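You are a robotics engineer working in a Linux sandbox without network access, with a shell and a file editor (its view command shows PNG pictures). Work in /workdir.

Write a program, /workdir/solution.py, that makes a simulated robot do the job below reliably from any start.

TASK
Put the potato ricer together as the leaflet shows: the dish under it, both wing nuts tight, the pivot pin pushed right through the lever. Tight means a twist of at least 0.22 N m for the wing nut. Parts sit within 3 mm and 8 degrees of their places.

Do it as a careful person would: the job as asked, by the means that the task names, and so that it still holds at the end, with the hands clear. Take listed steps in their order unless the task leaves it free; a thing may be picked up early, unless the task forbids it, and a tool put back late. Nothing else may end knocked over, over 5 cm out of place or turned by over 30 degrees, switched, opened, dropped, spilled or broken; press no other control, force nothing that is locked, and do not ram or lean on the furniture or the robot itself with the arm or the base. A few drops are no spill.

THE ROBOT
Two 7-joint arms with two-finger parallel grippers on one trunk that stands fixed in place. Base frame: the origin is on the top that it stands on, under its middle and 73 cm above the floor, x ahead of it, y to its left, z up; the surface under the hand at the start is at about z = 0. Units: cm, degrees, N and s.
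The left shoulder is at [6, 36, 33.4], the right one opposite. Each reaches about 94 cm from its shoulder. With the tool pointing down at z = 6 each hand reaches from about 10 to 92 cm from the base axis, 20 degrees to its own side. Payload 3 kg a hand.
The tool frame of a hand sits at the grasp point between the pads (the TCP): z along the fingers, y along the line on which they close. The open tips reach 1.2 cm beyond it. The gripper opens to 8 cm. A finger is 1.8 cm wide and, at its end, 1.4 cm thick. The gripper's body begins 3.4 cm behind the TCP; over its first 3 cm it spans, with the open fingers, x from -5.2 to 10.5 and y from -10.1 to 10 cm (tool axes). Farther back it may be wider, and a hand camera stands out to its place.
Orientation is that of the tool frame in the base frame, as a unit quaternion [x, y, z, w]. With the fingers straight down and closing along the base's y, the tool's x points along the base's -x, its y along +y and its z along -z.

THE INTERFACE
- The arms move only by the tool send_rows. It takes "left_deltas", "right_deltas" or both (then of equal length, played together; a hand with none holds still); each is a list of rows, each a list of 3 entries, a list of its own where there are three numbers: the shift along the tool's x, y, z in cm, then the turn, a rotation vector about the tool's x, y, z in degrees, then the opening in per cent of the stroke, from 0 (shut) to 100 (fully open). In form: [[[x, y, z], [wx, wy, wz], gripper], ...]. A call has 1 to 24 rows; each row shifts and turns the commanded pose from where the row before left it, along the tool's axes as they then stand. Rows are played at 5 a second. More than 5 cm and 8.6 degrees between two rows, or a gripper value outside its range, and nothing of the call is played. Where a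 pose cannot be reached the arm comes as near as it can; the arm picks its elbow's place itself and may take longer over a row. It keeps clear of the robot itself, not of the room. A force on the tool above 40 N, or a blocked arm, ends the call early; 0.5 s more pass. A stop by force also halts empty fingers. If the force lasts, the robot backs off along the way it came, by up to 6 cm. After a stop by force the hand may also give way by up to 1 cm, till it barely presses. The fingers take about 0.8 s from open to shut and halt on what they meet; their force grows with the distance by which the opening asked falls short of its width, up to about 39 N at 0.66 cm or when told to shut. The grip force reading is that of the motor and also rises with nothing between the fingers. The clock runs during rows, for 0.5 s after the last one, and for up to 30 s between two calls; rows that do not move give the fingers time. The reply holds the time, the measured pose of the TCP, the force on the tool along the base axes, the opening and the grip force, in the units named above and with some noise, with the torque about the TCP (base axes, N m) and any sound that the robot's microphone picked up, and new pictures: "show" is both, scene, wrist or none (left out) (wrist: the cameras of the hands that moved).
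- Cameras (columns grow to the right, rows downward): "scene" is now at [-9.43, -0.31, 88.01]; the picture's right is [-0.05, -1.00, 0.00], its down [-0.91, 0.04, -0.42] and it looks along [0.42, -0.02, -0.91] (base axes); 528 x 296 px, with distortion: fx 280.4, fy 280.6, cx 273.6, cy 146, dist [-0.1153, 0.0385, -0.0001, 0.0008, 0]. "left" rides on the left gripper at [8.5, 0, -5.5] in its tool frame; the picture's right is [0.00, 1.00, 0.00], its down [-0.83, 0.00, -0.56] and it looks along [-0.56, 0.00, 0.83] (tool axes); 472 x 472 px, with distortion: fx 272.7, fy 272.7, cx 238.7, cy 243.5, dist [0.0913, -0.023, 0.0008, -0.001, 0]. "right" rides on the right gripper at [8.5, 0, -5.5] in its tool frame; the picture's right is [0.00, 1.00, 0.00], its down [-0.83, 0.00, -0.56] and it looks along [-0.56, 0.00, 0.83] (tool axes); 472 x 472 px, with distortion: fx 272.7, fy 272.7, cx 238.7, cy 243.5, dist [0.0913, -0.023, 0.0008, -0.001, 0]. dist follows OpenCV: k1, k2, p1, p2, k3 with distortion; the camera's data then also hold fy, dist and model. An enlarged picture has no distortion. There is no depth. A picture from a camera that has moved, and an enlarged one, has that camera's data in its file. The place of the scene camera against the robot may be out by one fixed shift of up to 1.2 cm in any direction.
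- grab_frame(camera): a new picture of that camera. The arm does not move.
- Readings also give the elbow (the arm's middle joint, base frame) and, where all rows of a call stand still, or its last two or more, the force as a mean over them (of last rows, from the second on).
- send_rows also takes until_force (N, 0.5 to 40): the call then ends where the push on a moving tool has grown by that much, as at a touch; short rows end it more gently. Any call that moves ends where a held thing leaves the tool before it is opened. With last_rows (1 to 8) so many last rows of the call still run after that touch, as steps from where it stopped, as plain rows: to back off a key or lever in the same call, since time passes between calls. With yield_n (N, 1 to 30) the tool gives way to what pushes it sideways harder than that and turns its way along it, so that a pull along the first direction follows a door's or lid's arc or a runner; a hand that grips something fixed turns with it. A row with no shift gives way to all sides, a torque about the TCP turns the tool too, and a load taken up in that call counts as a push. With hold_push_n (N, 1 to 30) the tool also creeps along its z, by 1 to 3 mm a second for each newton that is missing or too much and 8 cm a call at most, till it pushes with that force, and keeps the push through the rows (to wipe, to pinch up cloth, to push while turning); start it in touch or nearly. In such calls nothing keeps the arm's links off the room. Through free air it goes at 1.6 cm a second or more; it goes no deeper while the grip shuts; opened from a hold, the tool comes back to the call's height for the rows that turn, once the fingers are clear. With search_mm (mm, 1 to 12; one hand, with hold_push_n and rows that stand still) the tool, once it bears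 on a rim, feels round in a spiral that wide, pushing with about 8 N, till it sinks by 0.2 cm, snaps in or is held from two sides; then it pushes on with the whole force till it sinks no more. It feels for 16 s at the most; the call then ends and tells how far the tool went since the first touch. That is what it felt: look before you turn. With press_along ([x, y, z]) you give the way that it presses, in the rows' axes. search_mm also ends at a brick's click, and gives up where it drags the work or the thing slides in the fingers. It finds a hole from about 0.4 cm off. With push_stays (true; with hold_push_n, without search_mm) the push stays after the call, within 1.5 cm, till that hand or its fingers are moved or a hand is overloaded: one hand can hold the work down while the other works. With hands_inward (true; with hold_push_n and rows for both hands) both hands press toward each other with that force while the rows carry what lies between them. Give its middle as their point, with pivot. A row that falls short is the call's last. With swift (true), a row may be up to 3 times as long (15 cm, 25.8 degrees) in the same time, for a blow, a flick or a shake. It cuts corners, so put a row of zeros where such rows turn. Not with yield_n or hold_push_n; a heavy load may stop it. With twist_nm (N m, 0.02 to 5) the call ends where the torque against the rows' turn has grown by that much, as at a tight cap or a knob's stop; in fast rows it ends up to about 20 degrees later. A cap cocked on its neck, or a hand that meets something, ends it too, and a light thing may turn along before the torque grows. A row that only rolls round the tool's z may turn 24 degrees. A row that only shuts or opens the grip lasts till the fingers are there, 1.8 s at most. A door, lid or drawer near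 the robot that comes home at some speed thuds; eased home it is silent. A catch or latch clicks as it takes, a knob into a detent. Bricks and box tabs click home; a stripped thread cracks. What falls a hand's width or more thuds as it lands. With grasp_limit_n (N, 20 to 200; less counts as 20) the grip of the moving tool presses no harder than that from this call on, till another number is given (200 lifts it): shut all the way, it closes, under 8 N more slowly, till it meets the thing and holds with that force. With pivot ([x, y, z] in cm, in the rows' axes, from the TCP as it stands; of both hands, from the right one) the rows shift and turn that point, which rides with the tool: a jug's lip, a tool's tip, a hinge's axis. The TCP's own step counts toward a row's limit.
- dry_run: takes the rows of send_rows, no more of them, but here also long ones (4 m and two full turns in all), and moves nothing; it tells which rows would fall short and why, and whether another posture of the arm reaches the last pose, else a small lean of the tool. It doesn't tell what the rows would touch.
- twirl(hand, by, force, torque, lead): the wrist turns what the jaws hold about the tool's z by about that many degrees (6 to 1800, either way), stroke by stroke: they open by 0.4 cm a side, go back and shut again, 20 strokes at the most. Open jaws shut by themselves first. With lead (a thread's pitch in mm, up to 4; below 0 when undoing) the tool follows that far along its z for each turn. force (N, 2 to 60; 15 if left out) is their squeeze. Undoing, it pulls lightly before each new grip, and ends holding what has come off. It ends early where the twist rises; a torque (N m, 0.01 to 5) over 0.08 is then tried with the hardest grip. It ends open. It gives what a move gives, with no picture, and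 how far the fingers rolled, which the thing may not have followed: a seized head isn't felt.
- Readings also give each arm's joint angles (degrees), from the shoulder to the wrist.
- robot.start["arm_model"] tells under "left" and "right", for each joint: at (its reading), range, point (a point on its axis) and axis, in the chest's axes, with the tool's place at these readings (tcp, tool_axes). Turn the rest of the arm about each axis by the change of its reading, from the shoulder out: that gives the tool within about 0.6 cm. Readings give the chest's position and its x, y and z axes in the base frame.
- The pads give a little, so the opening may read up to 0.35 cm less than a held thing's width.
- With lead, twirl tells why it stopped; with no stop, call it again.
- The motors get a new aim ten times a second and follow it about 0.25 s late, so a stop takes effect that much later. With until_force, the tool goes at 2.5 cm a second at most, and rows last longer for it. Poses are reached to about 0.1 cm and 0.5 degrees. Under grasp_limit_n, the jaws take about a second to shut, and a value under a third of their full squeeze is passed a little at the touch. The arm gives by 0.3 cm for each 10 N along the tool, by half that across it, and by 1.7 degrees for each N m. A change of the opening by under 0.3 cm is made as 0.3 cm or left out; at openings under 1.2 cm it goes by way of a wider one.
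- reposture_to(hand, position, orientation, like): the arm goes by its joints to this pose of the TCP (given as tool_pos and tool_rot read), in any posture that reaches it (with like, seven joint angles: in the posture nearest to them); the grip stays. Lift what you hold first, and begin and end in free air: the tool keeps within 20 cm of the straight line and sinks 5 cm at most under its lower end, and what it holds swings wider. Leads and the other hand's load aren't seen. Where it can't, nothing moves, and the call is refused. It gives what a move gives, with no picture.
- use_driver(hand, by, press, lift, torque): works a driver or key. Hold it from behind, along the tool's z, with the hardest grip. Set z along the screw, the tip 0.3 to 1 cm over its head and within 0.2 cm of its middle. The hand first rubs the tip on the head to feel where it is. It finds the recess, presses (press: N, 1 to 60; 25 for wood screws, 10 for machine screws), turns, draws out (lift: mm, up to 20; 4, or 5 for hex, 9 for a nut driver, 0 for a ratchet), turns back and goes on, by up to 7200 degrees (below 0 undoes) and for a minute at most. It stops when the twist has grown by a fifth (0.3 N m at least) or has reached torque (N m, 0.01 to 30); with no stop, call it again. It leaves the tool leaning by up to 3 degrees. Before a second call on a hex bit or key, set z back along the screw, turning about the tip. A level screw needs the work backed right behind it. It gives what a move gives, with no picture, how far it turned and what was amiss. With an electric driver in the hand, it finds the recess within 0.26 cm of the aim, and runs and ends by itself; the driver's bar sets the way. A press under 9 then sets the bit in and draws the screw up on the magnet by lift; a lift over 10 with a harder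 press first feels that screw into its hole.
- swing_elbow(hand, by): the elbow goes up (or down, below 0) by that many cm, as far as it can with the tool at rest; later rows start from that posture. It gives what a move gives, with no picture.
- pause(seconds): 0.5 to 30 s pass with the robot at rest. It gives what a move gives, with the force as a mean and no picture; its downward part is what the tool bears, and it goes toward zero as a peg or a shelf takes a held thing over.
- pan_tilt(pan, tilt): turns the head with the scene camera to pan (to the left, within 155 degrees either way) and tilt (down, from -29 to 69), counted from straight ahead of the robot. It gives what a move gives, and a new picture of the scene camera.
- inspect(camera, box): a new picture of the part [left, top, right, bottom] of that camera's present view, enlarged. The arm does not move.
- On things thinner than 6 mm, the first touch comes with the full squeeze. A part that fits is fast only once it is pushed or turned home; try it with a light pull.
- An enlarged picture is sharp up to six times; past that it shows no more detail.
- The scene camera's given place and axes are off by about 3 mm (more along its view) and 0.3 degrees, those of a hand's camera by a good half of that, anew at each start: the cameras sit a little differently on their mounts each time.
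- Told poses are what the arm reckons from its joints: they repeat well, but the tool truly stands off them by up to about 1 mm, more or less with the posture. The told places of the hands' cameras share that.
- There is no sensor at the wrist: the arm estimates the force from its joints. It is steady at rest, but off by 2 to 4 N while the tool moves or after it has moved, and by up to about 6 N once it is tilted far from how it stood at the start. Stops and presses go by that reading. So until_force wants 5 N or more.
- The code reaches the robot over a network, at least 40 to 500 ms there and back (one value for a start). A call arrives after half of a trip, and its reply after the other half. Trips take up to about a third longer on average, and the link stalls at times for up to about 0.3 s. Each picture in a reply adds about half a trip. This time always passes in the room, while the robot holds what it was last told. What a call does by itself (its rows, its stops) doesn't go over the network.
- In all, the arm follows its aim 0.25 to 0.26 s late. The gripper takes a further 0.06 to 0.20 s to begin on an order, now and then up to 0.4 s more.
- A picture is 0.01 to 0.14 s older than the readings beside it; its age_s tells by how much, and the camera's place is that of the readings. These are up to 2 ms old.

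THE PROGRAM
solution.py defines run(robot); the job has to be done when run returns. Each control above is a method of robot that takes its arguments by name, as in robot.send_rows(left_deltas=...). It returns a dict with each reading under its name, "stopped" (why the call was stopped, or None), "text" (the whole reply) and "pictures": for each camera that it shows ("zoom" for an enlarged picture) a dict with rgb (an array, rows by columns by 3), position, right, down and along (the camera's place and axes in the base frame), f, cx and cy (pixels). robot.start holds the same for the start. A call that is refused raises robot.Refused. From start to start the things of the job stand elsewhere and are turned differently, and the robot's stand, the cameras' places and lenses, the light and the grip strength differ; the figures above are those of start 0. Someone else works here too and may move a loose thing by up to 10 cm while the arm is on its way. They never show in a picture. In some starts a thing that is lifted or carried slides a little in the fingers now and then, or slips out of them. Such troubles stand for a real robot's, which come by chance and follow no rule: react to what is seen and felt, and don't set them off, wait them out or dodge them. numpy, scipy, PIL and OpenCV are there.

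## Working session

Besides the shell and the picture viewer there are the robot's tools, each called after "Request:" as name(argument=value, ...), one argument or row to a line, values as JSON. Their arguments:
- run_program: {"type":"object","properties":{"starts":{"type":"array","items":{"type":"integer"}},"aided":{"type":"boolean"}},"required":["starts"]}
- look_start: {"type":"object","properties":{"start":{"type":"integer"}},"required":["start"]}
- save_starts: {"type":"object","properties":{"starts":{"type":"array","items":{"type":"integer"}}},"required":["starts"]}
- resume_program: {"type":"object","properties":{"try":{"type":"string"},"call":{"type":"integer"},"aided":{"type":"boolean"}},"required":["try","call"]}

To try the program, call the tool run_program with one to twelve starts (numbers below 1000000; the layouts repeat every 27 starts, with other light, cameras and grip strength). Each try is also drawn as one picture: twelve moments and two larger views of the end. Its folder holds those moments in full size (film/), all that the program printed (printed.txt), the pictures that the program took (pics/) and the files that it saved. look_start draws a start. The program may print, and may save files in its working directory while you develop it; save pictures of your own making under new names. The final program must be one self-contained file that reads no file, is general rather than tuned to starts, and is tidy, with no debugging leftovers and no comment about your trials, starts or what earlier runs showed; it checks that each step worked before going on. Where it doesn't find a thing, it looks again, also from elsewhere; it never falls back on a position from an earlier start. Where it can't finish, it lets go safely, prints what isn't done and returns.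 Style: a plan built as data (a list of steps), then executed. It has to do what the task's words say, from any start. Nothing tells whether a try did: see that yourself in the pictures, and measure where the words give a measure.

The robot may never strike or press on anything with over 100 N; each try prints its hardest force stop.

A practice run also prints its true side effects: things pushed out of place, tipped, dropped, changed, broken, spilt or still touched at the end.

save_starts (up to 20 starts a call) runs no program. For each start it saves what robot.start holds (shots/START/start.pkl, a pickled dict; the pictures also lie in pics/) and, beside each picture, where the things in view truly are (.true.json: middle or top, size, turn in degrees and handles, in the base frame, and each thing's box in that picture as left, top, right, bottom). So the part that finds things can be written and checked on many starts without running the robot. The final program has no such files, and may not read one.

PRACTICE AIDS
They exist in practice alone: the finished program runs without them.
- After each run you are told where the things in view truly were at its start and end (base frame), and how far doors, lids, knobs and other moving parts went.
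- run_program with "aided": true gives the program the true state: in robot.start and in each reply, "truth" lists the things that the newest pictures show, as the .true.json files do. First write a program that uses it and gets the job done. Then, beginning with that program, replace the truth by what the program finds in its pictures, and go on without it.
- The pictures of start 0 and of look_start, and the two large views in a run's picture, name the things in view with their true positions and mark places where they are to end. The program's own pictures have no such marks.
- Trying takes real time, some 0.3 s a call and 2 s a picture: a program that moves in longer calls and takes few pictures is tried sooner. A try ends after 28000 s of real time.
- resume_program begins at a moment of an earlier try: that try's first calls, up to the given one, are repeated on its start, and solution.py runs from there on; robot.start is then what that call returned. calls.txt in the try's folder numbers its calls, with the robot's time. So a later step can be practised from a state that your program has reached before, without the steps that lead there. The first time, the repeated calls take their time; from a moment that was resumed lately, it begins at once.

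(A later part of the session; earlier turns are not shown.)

```bash
cd /workdir && cat dev/src/e_view.py dev/src/f_find.py
```

```text
# ---------------------------------------------------------------- pictures

class View:
    """A picture, its camera, and what of the robot stands in its way."""

    def __init__(self, picture, pose=None, balls=np.zeros((0, 4)), hand=()):
        self.rgb = picture["rgb"].astype(np.float32)
        axes = np.array([picture[key] for key in ("right", "down", "along")]).T
        self.pose = frame(picture["position"], axes) if pose is None else pose
        self.focus = np.array([picture["f"], picture.get("fy", picture["f"])])
        self.centre = np.array([picture["cx"], picture["cy"]])
        self.distortion = picture.get("dist")
        self.size = np.array(self.rgb.shape[1::-1])
        self.blank = self.rgb.max(-1) < 0
        self.balls, self.hand = balls, hand
        self.maps = {}

    @property
    def eye(self):
        return self.pose[:3, 3]

    def scale(self, point):
        """Pixels to the cm at a point."""
        return self.focus[0] / max(1.0, (point - self.eye) @ self.pose[:3, 2])

    def project(self, points):
        local = (points - self.eye) @ self.pose[:3, :3]
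        slopes = local[..., :2] / np.maximum(local[..., 2:], 1e-3)
        if self.distortion is not None:
            square = np.minimum((slopes ** 2).sum(-1, keepdims=True), 2.5)
            slopes = slopes * (1 + self.distortion[0] * square + self.distortion[1] * square ** 2)
        return self.centre + self.focus * slopes

    def read(self, image, pixels):
        """The values of a map of this picture at the nearest pixels."""
        pixels = np.rint(pixels).astype(int).clip(0, self.size - 1)
        return image[pixels[..., 1], pixels[..., 0]]

    def sample(self, pixels):
        pixels = pixels.astype(np.float32)
        return cv2.remap(self.rgb, pixels[..., 0], pixels[..., 1], cv2.INTER_LINEAR, borderMode=cv2.BORDER_REPLICATE)

    def shows(self, points, things=()):
        """Which points lie in the picture, with neither the robot nor one of the things before them."""
        pixels = self.project(points)
        seen = ((pixels >= 3) & (pixels <= self.size - 4)).all(-1) & ~self.read(self.blank, pixels)
        rays = self.eye - points
        for x, y, z, radius in self.balls:
            share = ((((x, y, z) - points) * rays).sum(-1) / (rays ** 2).sum(-1)).clip(0, 1)
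            seen &= length(points + share[:, None] * rays - (x, y, z)) > radius
        seen &= ~touches(self.hand, points, rays, 0)
        for thing in things:
            seen &= ~touches(thing.model.shapes, carry(inverse(thing.pose), points), rays @ thing.pose[:3, :3], -0.02)
        return seen

    def open(self):
        """The pixels through which the table is not hidden by the robot."""
        if "open" not in self.maps:
            pixels = grid(*(np.arange(0, size, 4) + 1.5 for size in self.size[::-1]))[:, ::-1]
            seen = self.shows(self.on_table(pixels)).reshape(len(range(0, self.size[1], 4)), -1)
            self.maps["open"] = seen.repeat(4, 0).repeat(4, 1)[:self.size[1], :self.size[0]]
        return self.maps["open"]

    def on_table(self, pixels):
        rays = np.c_[(pixels - self.centre) / self.focus, np.ones(len(pixels))] @ self.pose[:3, :3].T
        return self.eye + rays * (self.eye[2] / np.maximum(-rays[:, 2:], 1e-3))

    def grain(self, blur):
        """The direction of the edge at each pixel as a complex number of twice its angle, near 0 where there is none."""
        blur = max(0.8, round(2 * blur) / 2)
        if blur not in self.maps:
            width = min(2.5, 0.5 + 0.4 * blur)
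            smooth = cv2.GaussianBlur(self.rgb, (0, 0), width)
            slope = cv2.Sobel(smooth, cv2.CV_32F, 1, 0) + 1j * cv2.Sobel(smooth, cv2.CV_32F, 0, 1)
            steep = np.sqrt((np.abs(slope) ** 2).sum(-1)) + 1e-3
            ridge = (steep - 0.8 * cv2.GaussianBlur(steep, (0, 0), 3.5 * width)).clip(0) ** 2
            floor = (1.2 * np.median(steep[~self.blank][::7]) + 8 / width) ** 2
            grain = (slope ** 2).sum(-1) / steep ** 2 * ridge / (ridge + floor) * ~self.blank
            grain = cv2.GaussianBlur(grain.real, (0, 0), 0.6 * blur) + 1j * cv2.GaussianBlur(grain.imag, (0, 0), 0.6 * blur)
            self.maps[blur] = grain / np.hypot(np.abs(grain), 0.45 * width / blur)
        return self.maps[blur]

    def paint(self, name):
        """Which pixels could be of this colour."""
        if name not in self.maps:
            red, green, blue = np.moveaxis(np.log(cv2.GaussianBlur(self.rgb, (0, 0), 1) + 10), -1, 0)
            shrink = 1 / self.scale(self.on_table(self.size[None] / 2)[0])
            coarse = cv2.resize(self.rgb.max(-1).clip(0, 255).astype(np.uint8), None, fx=shrink, fy=shrink)
            bright = np.maximum(red, blue) - np.log(cv2.resize(cv2.medianBlur(coarse, 13), tuple(self.size)) + 10.0)
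            grey = (np.abs(red - green - 0.05) < 0.25) & (np.abs(blue - green + 0.2) < 0.28)
            busy = cv2.blur(np.abs(self.grain(1)), (int(7 / shrink),) * 2) > 0.12
            self.maps.update(red=red - green > 0.5, blue=blue - red > 0.05, black=grey & (bright < -0.55),
                             brass=(blue - green < -0.7) & (red - green < 0.5), steel=grey,
                             white=grey & (bright > -0.1), print=grey & busy)
        return self.maps[name]

    def covered(self, things, grow):
        """The pixels taken up by things, and those within grow cm of them."""
        mask = np.zeros(self.blank.shape, np.uint8)
        for thing in things:
            width = 1 + int(2 * grow * self.scale(thing.pose[:3, 3]))
            for shape in thing.model.shapes:
                pixels = self.project(carry(thing.pose @ shape.pose, shape.edges(1e3 * Z, 0.7)[:, :3]))
                hull = cv2.convexHull(pixels.clip(-5e3, 5e3).round().astype(np.int32))
                cv2.fillConvexPoly(mask, hull, 1)
                cv2.polylines(mask, [hull], True, 1, width)
        return mask > 0


def plan_view(tiles, low, high, scale):
    """Pictures taken from one place, joined into one that looks straight down on the table from there."""
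    eye = tiles[0].eye
    columns, rows = np.arange(high[1], low[1], -1 / scale), np.arange(high[0], low[0], -1 / scale)
    view = View(dict(rgb=np.zeros((len(rows), len(columns), 3)), position=eye, right=-Y, down=-X, along=-Z,
                     f=scale * eye[2], cx=(high[1] - eye[1]) * scale, cy=(high[0] - eye[0]) * scale),
                balls=tiles[0].balls, hand=tiles[0].hand)
    weights = np.zeros(view.blank.shape, np.float32)
    for tile in tiles:
        tile_lens, own_lens = (np.array([[each.focus[0], 0, each.centre[0]], [0, each.focus[1], each.centre[1]], Z])
                               for each in (tile, view))
        warp = tile_lens @ tile.pose[:3, :3].T @ view.pose[:3, :3] @ np.linalg.inv(own_lens)
        pixels = grid(*(np.arange(size) for size in tile.blank.shape)).reshape(*tile.blank.shape, 2)
        ramp = np.minimum(pixels, np.array(tile.blank.shape) - 1 - pixels).min(-1).clip(0, 25).astype(np.float32)
        rgb, weight = (cv2.warpPerspective(image, warp, tuple(view.size), flags=cv2.INTER_LINEAR | cv2.WARP_INVERSE_MAP)
                       for image in (tile.rgb, ramp))
        shared = (weights > 0) & (weight > 0)
        if shared.sum() > 200:
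            rgb *= np.median(view.rgb[shared] / weights[shared, None] / (rgb[shared] + 0.5), axis=0)
        view.rgb += weight[..., None] * rgb
        weights += weight
    view.low, view.high = np.array(low), np.array(high)
    view.rgb /= np.maximum(weights, 1e-6)[..., None]
    view.blank = cv2.dilate(np.uint8(weights == 0), np.ones((7, 7))) > 0
    return view


# ---------------------------------------------------------------- fitting a part to a picture

class Outline:
    """The edges of a thing that a picture can show."""

    def __init__(self, view, thing, others=(), spacing=5):
        self.view = view
        self.scale = view.scale(carry(thing.pose, thing.model.middle))
        points, directions = thing.model.edges(carry(inverse(thing.pose), view.eye), max(0.1, spacing / self.scale))
        seen = view.shows(carry(thing.pose, points), [each for each in others if each is not thing])
        self.points, self.directions = points[seen], directions[seen]
        self.share = seen.sum() / max(1, len(seen))

    def project(self, pose):
        """Pixels, unit normals and weights of the edge points; edges that run along the view count little."""
        pixels = self.view.project(carry(pose, self.points))
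        along = (self.view.project(carry(pose, self.points + 0.01 * self.directions)) - pixels) / 0.01
        return pixels, unit(along)[:, ::-1] * (1, -1), np.minimum(1, length(along) / self.scale)

    def agreement(self, pose, blur=1.0, shifts=np.zeros((1, 3))):
        """How well the picture's edges follow the outline, from 0 to 1, for each shift of the pose."""
        _, normals, weights = self.project(pose)
        pixels = self.view.project(carry(pose, self.points) + shifts[:, None])
        found = self.view.read(self.view.grain(blur), pixels)
        return (found @ (weights * (normals[:, 0] - 1j * normals[:, 1]) ** 2)).real / max(weights.sum(), 1e-6)

    def search(self, pose, reach):
        """The best pose within a reach along the part's x, y and z and in degrees about its z."""
        arc = np.radians(length(self.points[:, :2]).max())
        reach = np.multiply(reach, (1, 1, 1, arc))
        while True:
            step = max(reach.max() / 7, 1.2 / self.scale)
            *offsets, arcs = [step * np.arange(-count, count + 1) for count in np.round(reach / step)]
            shifts = grid(*offsets) @ pose[:3, :3].T
            turned = [pose @ turn(Z, yaw) for yaw in arcs / arc]
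            scores = np.array([self.agreement(each, 0.7 * step * self.scale, shifts) for each in turned])
            which, where = np.unravel_index(scores.argmax(), scores.shape)
            pose = frame(shifts[where]) @ turned[which]
            if step < max(0.08, 2.5 / self.scale):
                return pose
            reach = np.minimum(reach, 1.5 * step)

    def crossings(self, pose, stride):
        """Where the picture has edges across each edge point, in cm, and how clear they are."""
        pixels, normals, weights = self.project(pose)
        across = np.arange(-9, 10)[:, None] * stride * self.scale * normals[:, None]
        profile = sum(self.view.sample(pixels[:, None] + across + side * normals[:, None, ::-1] * (1, -1))
                      for side in (-2, -1, 0, 1, 2)) / 5
        slope = length(profile[:, 2:] - profile[:, :-2])
        before, here, after = slope[:, :-2], slope[:, 1:-1], slope[:, 2:]
        places = np.arange(-7, 8) + ((after - before) / np.maximum(4 * here - 2 * before - 2 * after, 1e-6)).clip(-0.5, 0.5)
        floor = 3 * np.percentile(slope, 25) + 2
        clear = here ** 2 / (here ** 2 + floor ** 2) * np.sqrt(here / (here.max(1, keepdims=True) + 1e-6))
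        rates = np.array([((self.view.project(carry(pose @ twist(0.01 * step), self.points)) - pixels) * normals).sum(1)
                          for step in np.eye(6)]).T / 0.01 / self.scale
        return places * stride, clear * ((here >= before) & (here > after)), weights, rates

    def refine(self, pose, expected, doubt):
        """The pose that fits best, given the standard deviations of the expected one."""
        stride = max(0.018, 0.7 / self.scale)
        prior = np.diag(1 / np.square(doubt))
        for widths in ((5, 4, 3, 3), (3, 2.5, 2, 2, 1.6, 1.6)):
            places, clear, weights, rates = self.crossings(pose, stride)
            offset, step = untwist(inverse(expected) @ pose), np.zeros(6)
            for width in widths:
                votes = clear * np.exp(-0.5 * ((places - (rates @ step)[:, None]) / (width * stride)) ** 2)
                total = votes.sum(1) + 1e-9
                trust = weights * total / (total + 0.15) * 15 / len(weights) / (1.5 * stride) ** 2
                information = rates.T @ (trust[:, None] * rates)
                step = np.linalg.solve(information + prior,
                                       rates.T @ (trust * (votes * places).sum(1) / total) - prior @ offset)
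            pose = pose @ twist(step)
        return pose


# ---------------------------------------------------------------- finding parts

ON_TABLE = np.array([1, 1, 0.15, 0.3, 0.3, 6])
LEAST_SCORE = {"leaflet": 0.5, "pin": 0.12, "nut": 0.1}
CLUTTER_HEIGHT = 7.0
SMALL = 2.5


def fit(view, thing, others, reach, doubt):
    """The thing's pose in a picture, and how well the picture bears it out, from 0 to 1."""
    model, trial = thing.model, Thing(thing.name, thing.pose, thing.model)
    for settle in (lambda: outline.search(trial.pose, reach), lambda: outline.refine(trial.pose, thing.pose, doubt)):
        outline = Outline(view, trial, [each for each in others if each is not thing])
        if len(outline.points) < 8:
            return thing.pose, 0.0
        trial.pose = settle()
    points = trial.cloud()
    seen = view.shows(points, [each for each in others if each is not thing] + [trial])
    colours = [view.read(view.paint(paint), view.project(points[seen & (model.paints == paint)]))
               for paint in {shape.paint for shape in model.shapes[:2]}]
    colour = min([each.mean() for each in colours if len(each)], default=0.5)
    return trial.pose, (outline.agreement(trial.pose, 0.8 + 0.03 * outline.scale)[0]
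                        * min(1, 0.2 + 1.5 * colour) * min(1, 0.4 + outline.share))


def scan(view, model, known, count):
    """The poses on the table where a plan view looks most like the top of a part."""
    scale = view.scale(np.zeros(3))
    step = max(model.radius / 14, 2 / scale)
    points, directions = model.edges(1e3 * Z, 2.5 * step)
    top = ~touches(model.shapes, points + 0.1 * Z, 0 * points + 99 * Z, 0.02) & (np.abs(directions[:, 2]) < 0.9)
    points, directions = points[top], directions[top]
    patch = model.cloud[model.paints == model.paints[0]]
    patch = patch[::1 + len(patch) // 16]
    bare = view.open() & ~view.covered(known, 0.2)
    grain, painted = view.grain(0.7 * step * scale) * bare, view.paint(model.paints[0]) & bare
    detail = np.abs(view.grain(1)) * bare
    spots = grid(*(np.arange(low, high, step) for low, high in zip(view.low, view.high)), [0])
    pixels, size = view.project(spots + model.middle[2] * Z), (int(2 * model.radius * scale),) * 2
    busy, coloured = (view.read(cv2.boxFilter(np.float32(each), -1, size, normalize=False), pixels) / scale
                      for each in (detail, painted))
    sweep = 360 / model.symmetry if model.symmetry else 1
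    yaws = spaced(0, sweep, np.degrees(1.7 * step / model.radius))
    likely = (busy > 0.3 * len(points) * step) & (coloured > model.radius * scale / 2)
    spots = spots[likely]
    if model.radius < SMALL:
        ring = view.read(detail, view.project(circle(model.radius + 1, 0, 1)[:, :3] + spots[:, None])).mean(1)
        spots = spots[np.argsort(-busy[likely] * (1 - ring) ** 8)[:100000 // len(yaws)]]
    scores = np.zeros((len(spots), len(yaws)))
    for index, yaw in enumerate(yaws):
        edge, ahead, inside, outside = (each @ rotation(Z, yaw).T for each in (
            points, points + 0.01 * directions, patch, model.surroundings[::2]))
        likely = view.read(painted, view.project(inside + spots[:, None])).mean(1) > 0.25
        here = spots[likely, None]
        pixels = view.project(edge + here)
        along = unit(view.project(ahead + here) - pixels)
        match = (view.read(grain, pixels) * (along[..., 1] + 1j * along[..., 0]) ** 2).real.mean(1)
        around = 1 - view.read(detail, view.project(outside + here)).mean(1)
        scores[likely, index] = match / (0.4 + 0.6 * view.read(bare, pixels).mean(1)) * around ** (6 / model.radius)
    poses = []
    while len(poses) < count and scores.size and scores.max() > 0:
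        where, which = np.unravel_index(scores.argmax(), scores.shape)
        poses.append(flat(*spots[where, :2], yaws[which]))
        turned = np.abs((yaws - yaws[which] + sweep / 2) % sweep - sweep / 2)
        scores[np.ix_(length(spots - spots[where]) < model.radius, (turned < 60) | (model.symmetry != 1))] = 0
    return poses, step


def isolation(view, thing, known):
    """How bare the table is round a thing, from 0 to 1."""
    band = view.covered([thing], 2) & ~view.covered([thing, *known], 0.7) & view.open()
    return 1 - np.abs(view.grain(1)[band]).sum() / (1 + band.sum())


def overlaps(thing, others):
    gaps = cKDTree(np.vstack([MAST[:1, :3]] + [each.cloud() for each in others])[:, :2]).query(thing.cloud()[:, :2])[0]
    return (gaps < 0.5).mean() > 0.25


def find(view, name, known, count=5):
    """Where a plan view may show a part on the table, apart from the known things: (score, pose) for each place."""
    model, found = MODELS[name], []
    poses, step = scan(view, model, known, count)
    reach = (1.5 * step, 1.5 * step, 0, np.degrees(2 * step / model.radius) * bool(model.symmetry))
    for pose in poses:
        pose, score = fit(view, Thing(name, pose), known, reach, ON_TABLE)
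        if not overlaps(Thing(name, pose), known):
            found.append((score * isolation(view, Thing(name, pose), known) ** min(3, 12 / model.radius), level(pose)))
    return found


def identify(views, name, known):
    """The place that the views bear out best for a part, or None."""
    score, pose = max((each for view in views for each in find(view, name, known)),
                      key=lambda each: each[0], default=(0, None))
    print("identify", name, round(score, 2), None if pose is None else (pose[:2, 3], round(yaw_of(pose))))  # DEBUG
    return pose if score > LEAST_SCORE.get(name, 0.22) else None


def chart(views, things):
    """Points that stand for whatever else is on the table, and the spots where nothing can be put down."""
    xs, ys = np.arange(-10.0, 76), np.arange(-90.0, 91)
    cells = grid(xs, ys, [0])
    plain, busy, beside = np.zeros((3, len(cells)), bool)
    for view in views:
        marked = (np.abs(view.grain(1)) > 0.6) | ~view.paint("steel") | view.paint("black")
        seen, pixels = view.shows(cells), view.project(cells)
        known = view.covered(things, 1.8)
        marked = view.read(cv2.blur(np.float32(marked & ~known & view.open()), (19, 19)) > 0.12, pixels)
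        known = view.read(known, pixels)
        plain |= seen & ~marked & ~known
        busy |= seen & marked & ~known
        beside |= seen & view.read(view.covered([each for each in things if each.name != "leaflet"], 1.8), pixels)
    busy = cv2.morphologyEx(np.uint8(busy & ~plain).reshape(len(xs), -1), cv2.MORPH_OPEN, np.ones((3, 3))).ravel() > 0
    clutter = [cells[busy] + height * Z for height in np.arange(CLUTTER_HEIGHT, 0, -2)]
    return np.vstack(clutter), cells[busy | ~(plain | beside)]
```

```bash
cd /workdir && cat dev/src/g_robot.py dev/src/h_eyes.py dev/src/i_hands.py
```

```text
# ---------------------------------------------------------------- the robot

class Body:
    """The link to the robot, with its latest readings."""

    def __init__(self, robot, room):
        self.robot, self.room = robot, room
        self.readings = {}
        self.note(robot.start)
        self.lenses = dict(robot.start["pictures"])

    def note(self, reply):
        self.readings.update(reply)
        self.room.joints = {side: np.array(self.readings[side + "_joint angles"]) for side in SIDES}

    def call(self, control, **arguments):
        try:
            reply = getattr(self.robot, control)(**arguments)
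        except self.robot.Refused as refusal:
            raise Trouble(f"{control} was refused: {refusal}") from refusal
        self.note(reply)
        return reply

    def zoom(self, camera, pixels):
        """An enlarged picture of the part of a camera's view that holds these pixels."""
        size = np.array(self.lenses[camera]["rgb"].shape[1::-1])
        low, high = pixels.min(0).clip(0, size), pixels.max(0).clip(0, size)
        span = size * np.clip(((high - low) / size).max(), 1 / 6, 1)
        corner = np.clip((low + high - span) / 2, 0, size - span)
        box = np.r_[corner, corner + span].round().astype(int).tolist()
        return self.call("inspect", camera=camera, box=box)["pictures"]["zoom"]


class Arm:
    """One arm with its gripper and camera."""

    def __init__(self, body, side):
        self.body, self.room, self.side = body, body.room, side
        self.opening = FULL_OPENING
        self.mount = MOUNT
        self.held, self.hold, self.grasp = None, None, None
        self.way_out = 0.0

    def reading(self, name):
        return self.body.readings[f"{self.side}_{name}"]

    @property
    def pose(self):
        return frame(self.reading("tool_pos"), Rotation.from_quat(self.reading("tool_rot")).as_matrix())

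    @property
    def joints(self):
        return self.room.joints[self.side]

    @property
    def width(self):
        return self.reading("gripper_width")

    def row(self, step=np.zeros(6)):
        return [step[:3].tolist(), step[3:].tolist(), 100 * float(self.opening) / FULL_OPENING]

    def rows(self, start, end, stride):
        size, angle = apart(start, end)
        count = max(1, int(np.ceil(max(size / stride, angle / 8))))
        poses = [between(start, end, index / count) for index in range(count + 1)]
        return [self.row(untwist(inverse(first) @ second)) for first, second in zip(poses, poses[1:])]

    def send(self, rows, **options):
        """Play rows; tells whether they were stopped."""
        for first in range(0, len(rows), 24):
            reply = self.body.call("send_rows", **{self.side + "_deltas": rows[first:first + 24]}, **options)
            self.check_hold()
            if reply["stopped"]:
                return True
        return False

    def check_hold(self):
        thing = self.held
        if thing:
            thing.pose = self.pose @ self.hold
            if self.width < 0.4 * self.grasp.width:
                self.held, thing.lost = None, True
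                raise Trouble(f"the {thing.name} slipped out of the {self.side} hand")

    def attempt(self, *goals, stride=4.0, **options):
        """Go through goals in straight lines; tells whether the tool got there unhindered."""
        poses = [self.pose, *goals]
        stopped = self.send([row for leg in zip(poses, poses[1:]) for row in self.rows(*leg, stride)], **options)
        size, angle = apart(self.pose, goals[-1])
        return not stopped and size < 0.8 and angle < 3

    def move(self, *goals, **options):
        if not self.attempt(*goals, **options):
            raise Trouble(f"the {self.side} hand was held up")

    def grip(self, opening, **options):
        self.opening = opening
        self.send([self.row()], **options)

    def roll(self, angle, stride, lead=0.0, **options):
        """Turn about the tool's z, advancing by lead for each full turn; tells whether that was stopped."""
        count = max(1, int(np.ceil(abs(angle) / stride)))
        return self.send([self.row(np.array([0, 0, lead / 360, 0, 0, 1]) * angle / count)] * count, **options)

    def swing(self, joints):
        """Go to a posture through free air."""
        self.withdraw()
        if np.abs(joints - self.joints).max() < 1:
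            return
        load = carry(self.hold, self.held.model.cloud[::8]) if self.held else np.zeros((0, 3))
        space = Space(self.room, self.side, [self.held], other_rests=False)
        for posture in space.route(self.joints, joints, load):
            pose = tool_pose(self.side, posture)
            reply = self.body.call("reposture_to", hand=self.side, position=pose[:3, 3].tolist(), like=posture.tolist(),
                                   orientation=Rotation.from_matrix(pose[:3, :3]).as_quat().tolist())
            self.check_hold()
            if reply["stopped"] or apart(self.pose, pose)[0] > 1.5:
                raise Trouble(f"the {self.side} arm was held up")

    def enter(self, way, short=1):
        """Go along a way from above, all but its last poses."""
        self.swing(way.posture)
        self.way_out = way.poses[0][2, 3]
        self.move(*way.poses[:-short])

    def withdraw(self):
        """Go straight up to where the hand came down from."""
        rise, self.way_out = self.way_out - self.pose[2, 3], 0.0
        if rise > 0.5:
            self.attempt(shift(z=min(rise, 1.5)) @ self.pose, shift(z=rise) @ self.pose, stride=3)

    def rest(self):
        if np.abs(self.joints - REST).max() > 8:
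            self.swing(REST)

    def view(self):
        """The whole view of the hand's camera, without a new picture."""
        pose = self.pose @ self.mount
        hand = [block(*box, pose=self.pose) for box in finger_boxes(self.width) + HAND_BOXES[:1]]
        return View(self.body.lenses[self.side], pose, self.room.screens(pose[:3, 3]), hand)

    def look(self, points, border=0.0):
        """A picture by the hand's camera, enlarged to these points and a border round them."""
        wide = self.view()
        around = np.vstack([points + border * way for way in (X, -X, Y, -Y)])
        return View(self.body.zoom(self.side, wide.project(around)), wide.pose, wide.balls, wide.hand)

    def calibrate(self):
        """Find how the camera sits on the hand, from where it shows the pads."""
        self.grip(3.0)
        pads = Model([block((-0.9, 0.9), sorted((side * (self.width / 2 + inner), side * (self.width / 2 + outer))),
                            (-0.6, 0.92), "black")
                      for side in (-1, 1) for inner, outer in ((0.02, 0.95), (0.95, 1.42))])
        thing = Thing("pads", self.pose, pads)
        view = self.look(thing.cloud(), 0.7)
        view.hand = ()
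        pose, score = fit(view, thing, [], (0.7, 0.7, 0.7, 0), np.array([1, 1, 1, 1e-3, 1e-3, 1e-3]))
        self.mount = inverse(pose) @ self.pose @ self.mount
        print("mount", self.side, (self.mount - MOUNT)[:3, 3], round(score, 2))  # DEBUG


# ---------------------------------------------------------------- looking

KIT = ["stand", "dish", "bridge", "cradle", "lever", "pin", "plunger", "sieve", "barrel", "spacer", "spacer", "nut", "nut"]
TABLE = ((-8, -85), (90, 85))
LOOKOUTS = [(16, 58), (16, -58), (12, 10), (40, 30), (40, -30), (12, -10)]
LOOKOUT_HEIGHT = 42.0
IN_HAND = np.array([0.4, 0.4, 0.12, 1.2, 1.2, 5])
ON_STAND = np.array([0.4, 0.4, 0.1, 0.2, 0.2, 1.5])


class Eyes:
    """Keeps the places of the things up to date."""

    def __init__(self, body, arms):
        self.body, self.room, self.arms = body, body.room, arms
        self.mistaken = []

    def mosaic(self, camera, wide, low, high):
        """A plan view of a rectangle of the table, put together from enlarged pictures."""
        pixels = wide.project(grid(*zip(low, high), [0]))
        first, last = pixels.min(0).clip(0, wide.size), pixels.max(0).clip(0, wide.size)
        span = wide.size * wide.focus[0] / (480 + 4.2 * wide.eye[2])
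        counts = np.ceil((last - first) / span / 0.95).clip(1).astype(int)
        corners = grid(*(np.linspace(*each) for each in zip(first, last - span, counts)))
        tiles = [View(self.body.zoom(camera, np.array([corner, corner + span])), wide.pose, wide.balls, wide.hand)
                 for corner in corners]
        return plan_view(tiles, low, high, 9)

    def overview(self):
        """The table as the head's camera sees it."""
        for arm in self.arms.values():
            arm.rest()
        picture = self.body.lenses["scene"] = self.body.call("pan_tilt", pan=0, tilt=64)["pictures"]["scene"]
        return self.mosaic("scene", View(picture, balls=self.room.screens(np.array(picture["position"]))), *TABLE)

    def lookout(self, x, y):
        """The table round a spot as a hand's camera sees it from high up; None if no hand gets there."""
        arm = self.arms["left" if y > 0 else "right"]
        space, target, options = Space(self.room, arm.side), np.array([x, y, 0]), []
        for yaw, bearing, back in itertools.product(range(0, 360, 30), range(-90, 31, 30), (12, 20)):
            eye = target + rotation(Z, bearing * np.sign(y)) @ X * back + LOOKOUT_HEIGHT * Z
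            along = unit(target - eye)
            right = unit(np.cross(along, rotation(Z, yaw) @ X))
            camera = frame(eye, np.array([right, np.cross(along, right), along]).T)
            options.append(space.follow([camera @ inverse(MOUNT)], FULL_OPENING, REST))
        way = cheapest(options)
        if way is None:
            return None
        arm.swing(way.posture)
        view = self.mosaic(arm.side, arm.view(), (x - 25, y - 30), (x + 25, y + 30))
        arm.rest()
        return view

    def add(self, views, name):
        pose = identify(views, name, self.room.present() + self.mistaken)
        if pose is not None:
            self.room.things.append(Thing(name, pose))
        return pose is not None

    def survey(self):
        """Find the leaflets, the kit and the free places on the table."""
        self.room.things = []
        views = [self.overview()]
        if not any([self.add(views, "leaflet") for _ in range(2)]):
            raise Trouble("the leaflet was not found")
        missing = KIT
        for count, spot in enumerate(LOOKOUTS, 1):
            views += filter(None, [self.lookout(*spot)])
            if count >= 2:
                missing = [name for name in missing if not self.add(views, name)]
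            if not missing:
                self.room.clutter, self.room.unusable = chart(views, self.room.things)
                return
        raise Trouble("not found: " + ", ".join(missing))

    def seek(self, thing):
        """Find a part that is not where it was thought to be."""
        spots = sorted(LOOKOUTS, key=lambda spot: length(spot - thing.pose[:2, 3]))
        views = [self.overview()]
        for count, spot in enumerate(spots, 1):
            views += filter(None, [self.lookout(*spot)])
            pose = identify(views, thing.name, self.room.present() + self.mistaken)
            if pose is not None:
                self.room.put(thing, pose)
                return
        raise Trouble(f"the {thing.name} was not found")

    def locate(self, arm, thing):
        """Find a part on the table exactly, from close above where it was thought to be."""
        spot, reach = thing.pose[:2, 3], 11 + thing.model.radius
        picture = arm.look(grid(*zip(spot - reach, spot + reach), [0]))
        view = plan_view([picture], spot - reach, spot + reach, 12)
        others = self.room.present(thing)
        for each in others:
            if each in self.room.loose() and length(each.pose[:2, 3] - spot) < reach:
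                pose, score = fit(view, each, others + [thing], (1.6, 1.6, 0, 0), ON_TABLE)
                each.pose = level(pose) if score > 0.2 else each.pose
        pose = identify([view], thing.name, others)
        if pose is None:
            thing.lost = True
            raise Trouble(f"the {thing.name} is not where it was thought to be")
        thing.pose = thing.nearest(pose, thing.pose)
        pose, score = fit(arm.look(thing.cloud(), 1), thing, others, (0.4, 0.4, 0, 3 * bool(thing.model.symmetry)), ON_TABLE)
        self.room.put(thing, level(pose))
        note("located", thing, score)  # DEBUG

    def gauge_hold(self, arm):
        """Measure how the held part sits in the fingers."""
        thing, jaws = arm.held, arm.pose @ turn(X, 90)
        inside = inverse(jaws) @ thing.pose
        shape = Thing(thing.name, jaws, thing.model.moved(inside))
        pose, score = fit(arm.look(thing.cloud(), 1), shape, [], (0.7, 0.7, 0.2, 6), IN_HAND)
        print("hold", thing.name, untwist(inverse(jaws) @ pose), round(score, 2))  # DEBUG
        thing.pose = pose @ inside
        arm.hold = inverse(arm.pose) @ thing.pose
        note("held", thing, score)  # DEBUG

    def gauge_stand(self, arm, guide):
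        """Correct the place of the stand, and of all that is on it, by one part of it."""
        view = arm.look(guide.cloud(), 1)
        others = [each for each in self.room.present(guide) if each.name != "stand"]
        pose, score = fit(view, guide, others, (0.7, 0.7, 0, 2 * bool(guide.model.symmetry)), ON_STAND)
        print("guide", guide.name, untwist(inverse(guide.pose) @ pose), round(score, 2))  # DEBUG
        if score > 0.1:
            self.room.move_stand(level(pose) @ inverse(level(guide.pose)))
        note("stand", self.room.stand, score)  # DEBUG

    def gauge_nut(self, arm, nut):
        """Measure where a wing nut sits on its stud, and how it is turned."""
        view, doubt = arm.look(nut.cloud(), 1), np.array([0.2, 0.2, 0.5, 0.5, 0.5, 20])
        fits = [fit(view, Thing("nut", nut.pose @ turn(Z, yaw)), [], (0.3, 0.3, 0.9, 16), doubt) for yaw in range(0, 180, 30)]
        pose, score = max(fits, key=lambda each: each[1])
        print("nut", untwist(inverse(nut.pose) @ pose), np.array([each[1] for each in fits]))  # DEBUG
        nut.pose = shift(z=pose[2, 3]) @ level(pose)
        note("nut", nut, score)  # DEBUG

    def check_seat(self, arm, thing, tilt):
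        """Make sure that a part that was let go sits where it should."""
        view = arm.look(thing.cloud(), 1)
        pose, score = fit(view, thing, self.room.present(), (0.6, 0.6, 0.6, 0), np.array([0.3, 0.3, 0.3, tilt, tilt, 2]))
        print("seat", thing.name, untwist(inverse(thing.pose) @ pose), round(score, 2))  # DEBUG
        note("seated", thing, score)  # DEBUG


# ---------------------------------------------------------------- carrying

Grasp = namedtuple("Grasp", "cost pose width opening")
Goal = namedtuple("Goal", "poses hover")
Carry = namedtuple("Carry", "cost side grasp way")
TOUCH = 7.0
PITCHES = (0, -15, 15, -30, 30, -45, 45)


@functools.lru_cache(None)
def grasps(name):
    """The ways to hold a part that stands upright, the handiest first."""
    model, found = MODELS[name], []
    for rank, (yaw, point, lean, width, opening) in enumerate(GRIPS[name]):
        flips = (0,) if model.symmetry != 1 and not any(point[:2]) else (0, 180)
        for flip, pitch in itertools.product(flips, PITCHES):
            pose = turn(Z, yaw) @ frame(point) @ turn(X, lean) @ DOWN @ turn(Z, flip) @ turn(Y, pitch)
            pose = shift(z=max(0, 0.15 - carry(pose, corners(finger_boxes(opening)))[:, 2].min())) @ pose
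            if box_gap(HAND_BOXES, carry(inverse(pose), model.cloud)).min() > 0.3:
                found.append(Grasp(5 * bool(rank) + 2 * (pitch / 15) ** 2, pose, width, opening))
    return sorted(found, key=lambda grasp: grasp.cost)


def reach_penalty(points, near=36.0, far=68.0):
    """By how much points on the table lie out of the easy reach of both arms."""
    radii = [length((points - SHOULDER * MIRROR[side])[..., :2]) for side in SIDES]
    return sum(np.clip(near - radius, 0, None) + np.clip(radius - far, 0, None) for radius in radii)


class Hands:
    """Picks parts up and puts them down."""

    def __init__(self, room, arms, eyes):
        self.room, self.arms, self.eyes = room, arms, eyes

    def holder(self):
        return next((arm for arm in self.arms.values() if arm.held), None)

    def plan(self, thing, goal):
        """The arm, grasp and way down that serve best to take a part and bring it to its goal; or None."""
        spaces = {side: Space(self.room, side, [thing]) for side in SIDES}
        best = Carry(np.inf, None, None, None)
        for grasp, side in itertools.product(grasps(thing.name), SIDES):
            if grasp.cost + 2 >= best.cost:
                break
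            hover = max(5.5, thing.cloud()[:, 2].max() + 5.5 - (thing.pose @ grasp.pose)[2, 3])
            there = spaces[side].from_above([pose @ grasp.pose for pose in thing.alike(thing.pose)], hover, grasp.opening)
            if there and grasp.cost + there.cost < best.cost:
                back = spaces[side].from_above([pose @ grasp.pose for pose in goal.poses], goal.hover, grasp.opening)
                if back and grasp.cost + there.cost + back.cost < best.cost:
                    best = Carry(grasp.cost + there.cost + back.cost, side, grasp, there)
        print("plan", thing.name, best.side, round(best.cost, 1), best.grasp and best.grasp.cost)  # DEBUG
        return best if best.side else None

    def aim(self, thing, goal):
        """Bring a hand right over a part: the arm, its grasp and the tool's pose there; None if there is no way."""
        for _ in range(4):
            if thing.lost:
                self.eyes.seek(thing)
            plan = self.plan(thing, goal)
            if plan is None:
                return None
            arm, grasp, (*_, above, planned) = self.arms[plan.side], plan.grasp, plan.way.poses
            self.arms[other(arm.side)].rest()
            arm.opening = grasp.opening
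            arm.enter(plan.way)
            self.eyes.locate(arm, thing)
            end = thing.nearest(thing.pose, planned @ inverse(grasp.pose)) @ grasp.pose
            above = above @ inverse(planned) @ end
            size, angle = apart(planned, end)
            if size < 3 and angle < 20 and Space(self.room, arm.side, [thing]).follow([above, end], grasp.opening):
                arm.move(above)
                return arm, grasp, end
        raise Trouble(f"found no way to take the {thing.name}")

    def close_on(self, arm, thing, grasp, end):
        if not arm.attempt(end, stride=0.5, until_force=10) and arm.pose[2, 3] > end[2, 3] + 0.25:
            raise Trouble(f"the fingers met something on the way to the {thing.name}")
        arm.grasp = grasp
        arm.grip(0)
        print("grip", thing.name, arm.width, arm.reading("finger_force"))  # DEBUG
        if abs(arm.width - grasp.width) > min(0.55, 0.6 * grasp.width):
            arm.grip(grasp.opening)
            raise Trouble(f"the fingers did not close properly on the {thing.name}")

    def take(self, thing, goal):
        """Pick a part up so that it can be brought to its goal: the arm that holds it, or None if none can."""
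        aimed = self.aim(thing, goal)
        if aimed is None:
            return None
        arm, grasp, end = aimed
        self.close_on(arm, thing, grasp, end)
        arm.held, arm.hold = thing, inverse(grasp.pose)
        arm.withdraw()
        return arm

    def bring(self, arm, goal):
        """Bring the held part to hover over its goal; tells whether there is a way."""
        way = Space(self.room, arm.side, [arm.held]).from_above(
            [pose @ inverse(arm.hold) for pose in goal.poses], goal.hover, arm.grasp.opening)
        if way:
            arm.enter(way)
        return bool(way)

    def lower(self, arm, seat, entry):
        """Lower the held part to its seat, gently from the height of entry over it on; tells how far it stayed short."""
        end = arm.held.nearest(seat, arm.held.pose) @ inverse(arm.hold)
        start = shift(z=entry + 0.4) @ end
        arm.move(start, stride=1)
        arm.attempt(start, shift(z=-0.25) @ end, stride=0.3, until_force=TOUCH)
        print("lower", arm.held.name, (arm.pose - end)[:3, 3], arm.reading("wrist_force"))  # DEBUG
        return arm.pose[2, 3] - end[2, 3]

    def let_go(self, arm, pose):
        thing, arm.held = arm.held, None
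        thing.pose = thing.nearest(pose, thing.pose)
        arm.grip(arm.grasp.opening)
        arm.move(shift(z=4) @ arm.pose, stride=1)

    def free_places(self, thing, keep_clear):
        """Upright poses on the table where a part is out of the way and in easy reach, the best first."""
        taken = np.vstack([self.room.unusable, keep_clear, MAST[:5, :3]]
                          + [each.cloud() for each in self.room.present(thing)])
        tree = cKDTree(taken[:, :2])
        spots = grid(np.arange(8.0, 62, 2), np.arange(-50.0, 51, 2), [0])
        spots = spots[(self.room.wall_gap(spots) > 6 + thing.model.radius) & (tree.query(spots[:, :2])[0] > 3)]
        turns = range(0, 360 // thing.model.symmetry, 45) if thing.model.symmetry else [0]
        poses = [flat(x, y, yaw_of(thing.pose) + yaw) for x, y, _ in spots for yaw in turns]
        gaps = np.array([tree.query(carry(pose, thing.model.cloud[::5])[:, :2])[0].min() for pose in poses])
        places = np.array(poses)[:, :3, 3]
        costs = (reach_penalty(places) + 2 * np.clip(6 - gaps, 0, None) + length(places - thing.pose[:3, 3]) / 30
                 + np.clip(22 - length(places - self.room.stand.pose[:3, 3]), 0, None) / 2)
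        chosen = []
        for index in np.argsort(costs):
            if gaps[index] > 2.5 and all(max(np.divide(apart(poses[index], each), (6, 60))) > 1 for each in chosen):
                chosen.append(poses[index])
                if len(chosen) == 8:
                    break
        return chosen

    def put_aside(self, thing, keep_clear=np.zeros((0, 3))):
        """Stand a part on a free spot of the table."""
        for place in self.free_places(thing, keep_clear):
            goal = Goal(thing.alike(place), 4.0)
            arm = self.holder() or self.take(thing, goal)
            if arm and self.bring(arm, goal):
                self.eyes.gauge_hold(arm)
                if self.lower(arm, place, 0.5) < 0.5:
                    self.let_go(arm, place)
                    print("aside", thing.name, place[:2, 3])  # DEBUG
                    return
                arm.withdraw()
        raise Trouble(f"found no place to put the {thing.name} down")

    def fetch(self, thing, goal):
        """Bring a part to hover over its goal, by way of the table if it takes another grasp: the arm that holds it."""
        for _ in range(3):
            arm = self.holder() or self.take(thing, goal)
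            if arm and self.bring(arm, goal):
                return arm
            self.put_aside(thing)
        raise Trouble(f"found no way to bring the {thing.name} to its place")
```

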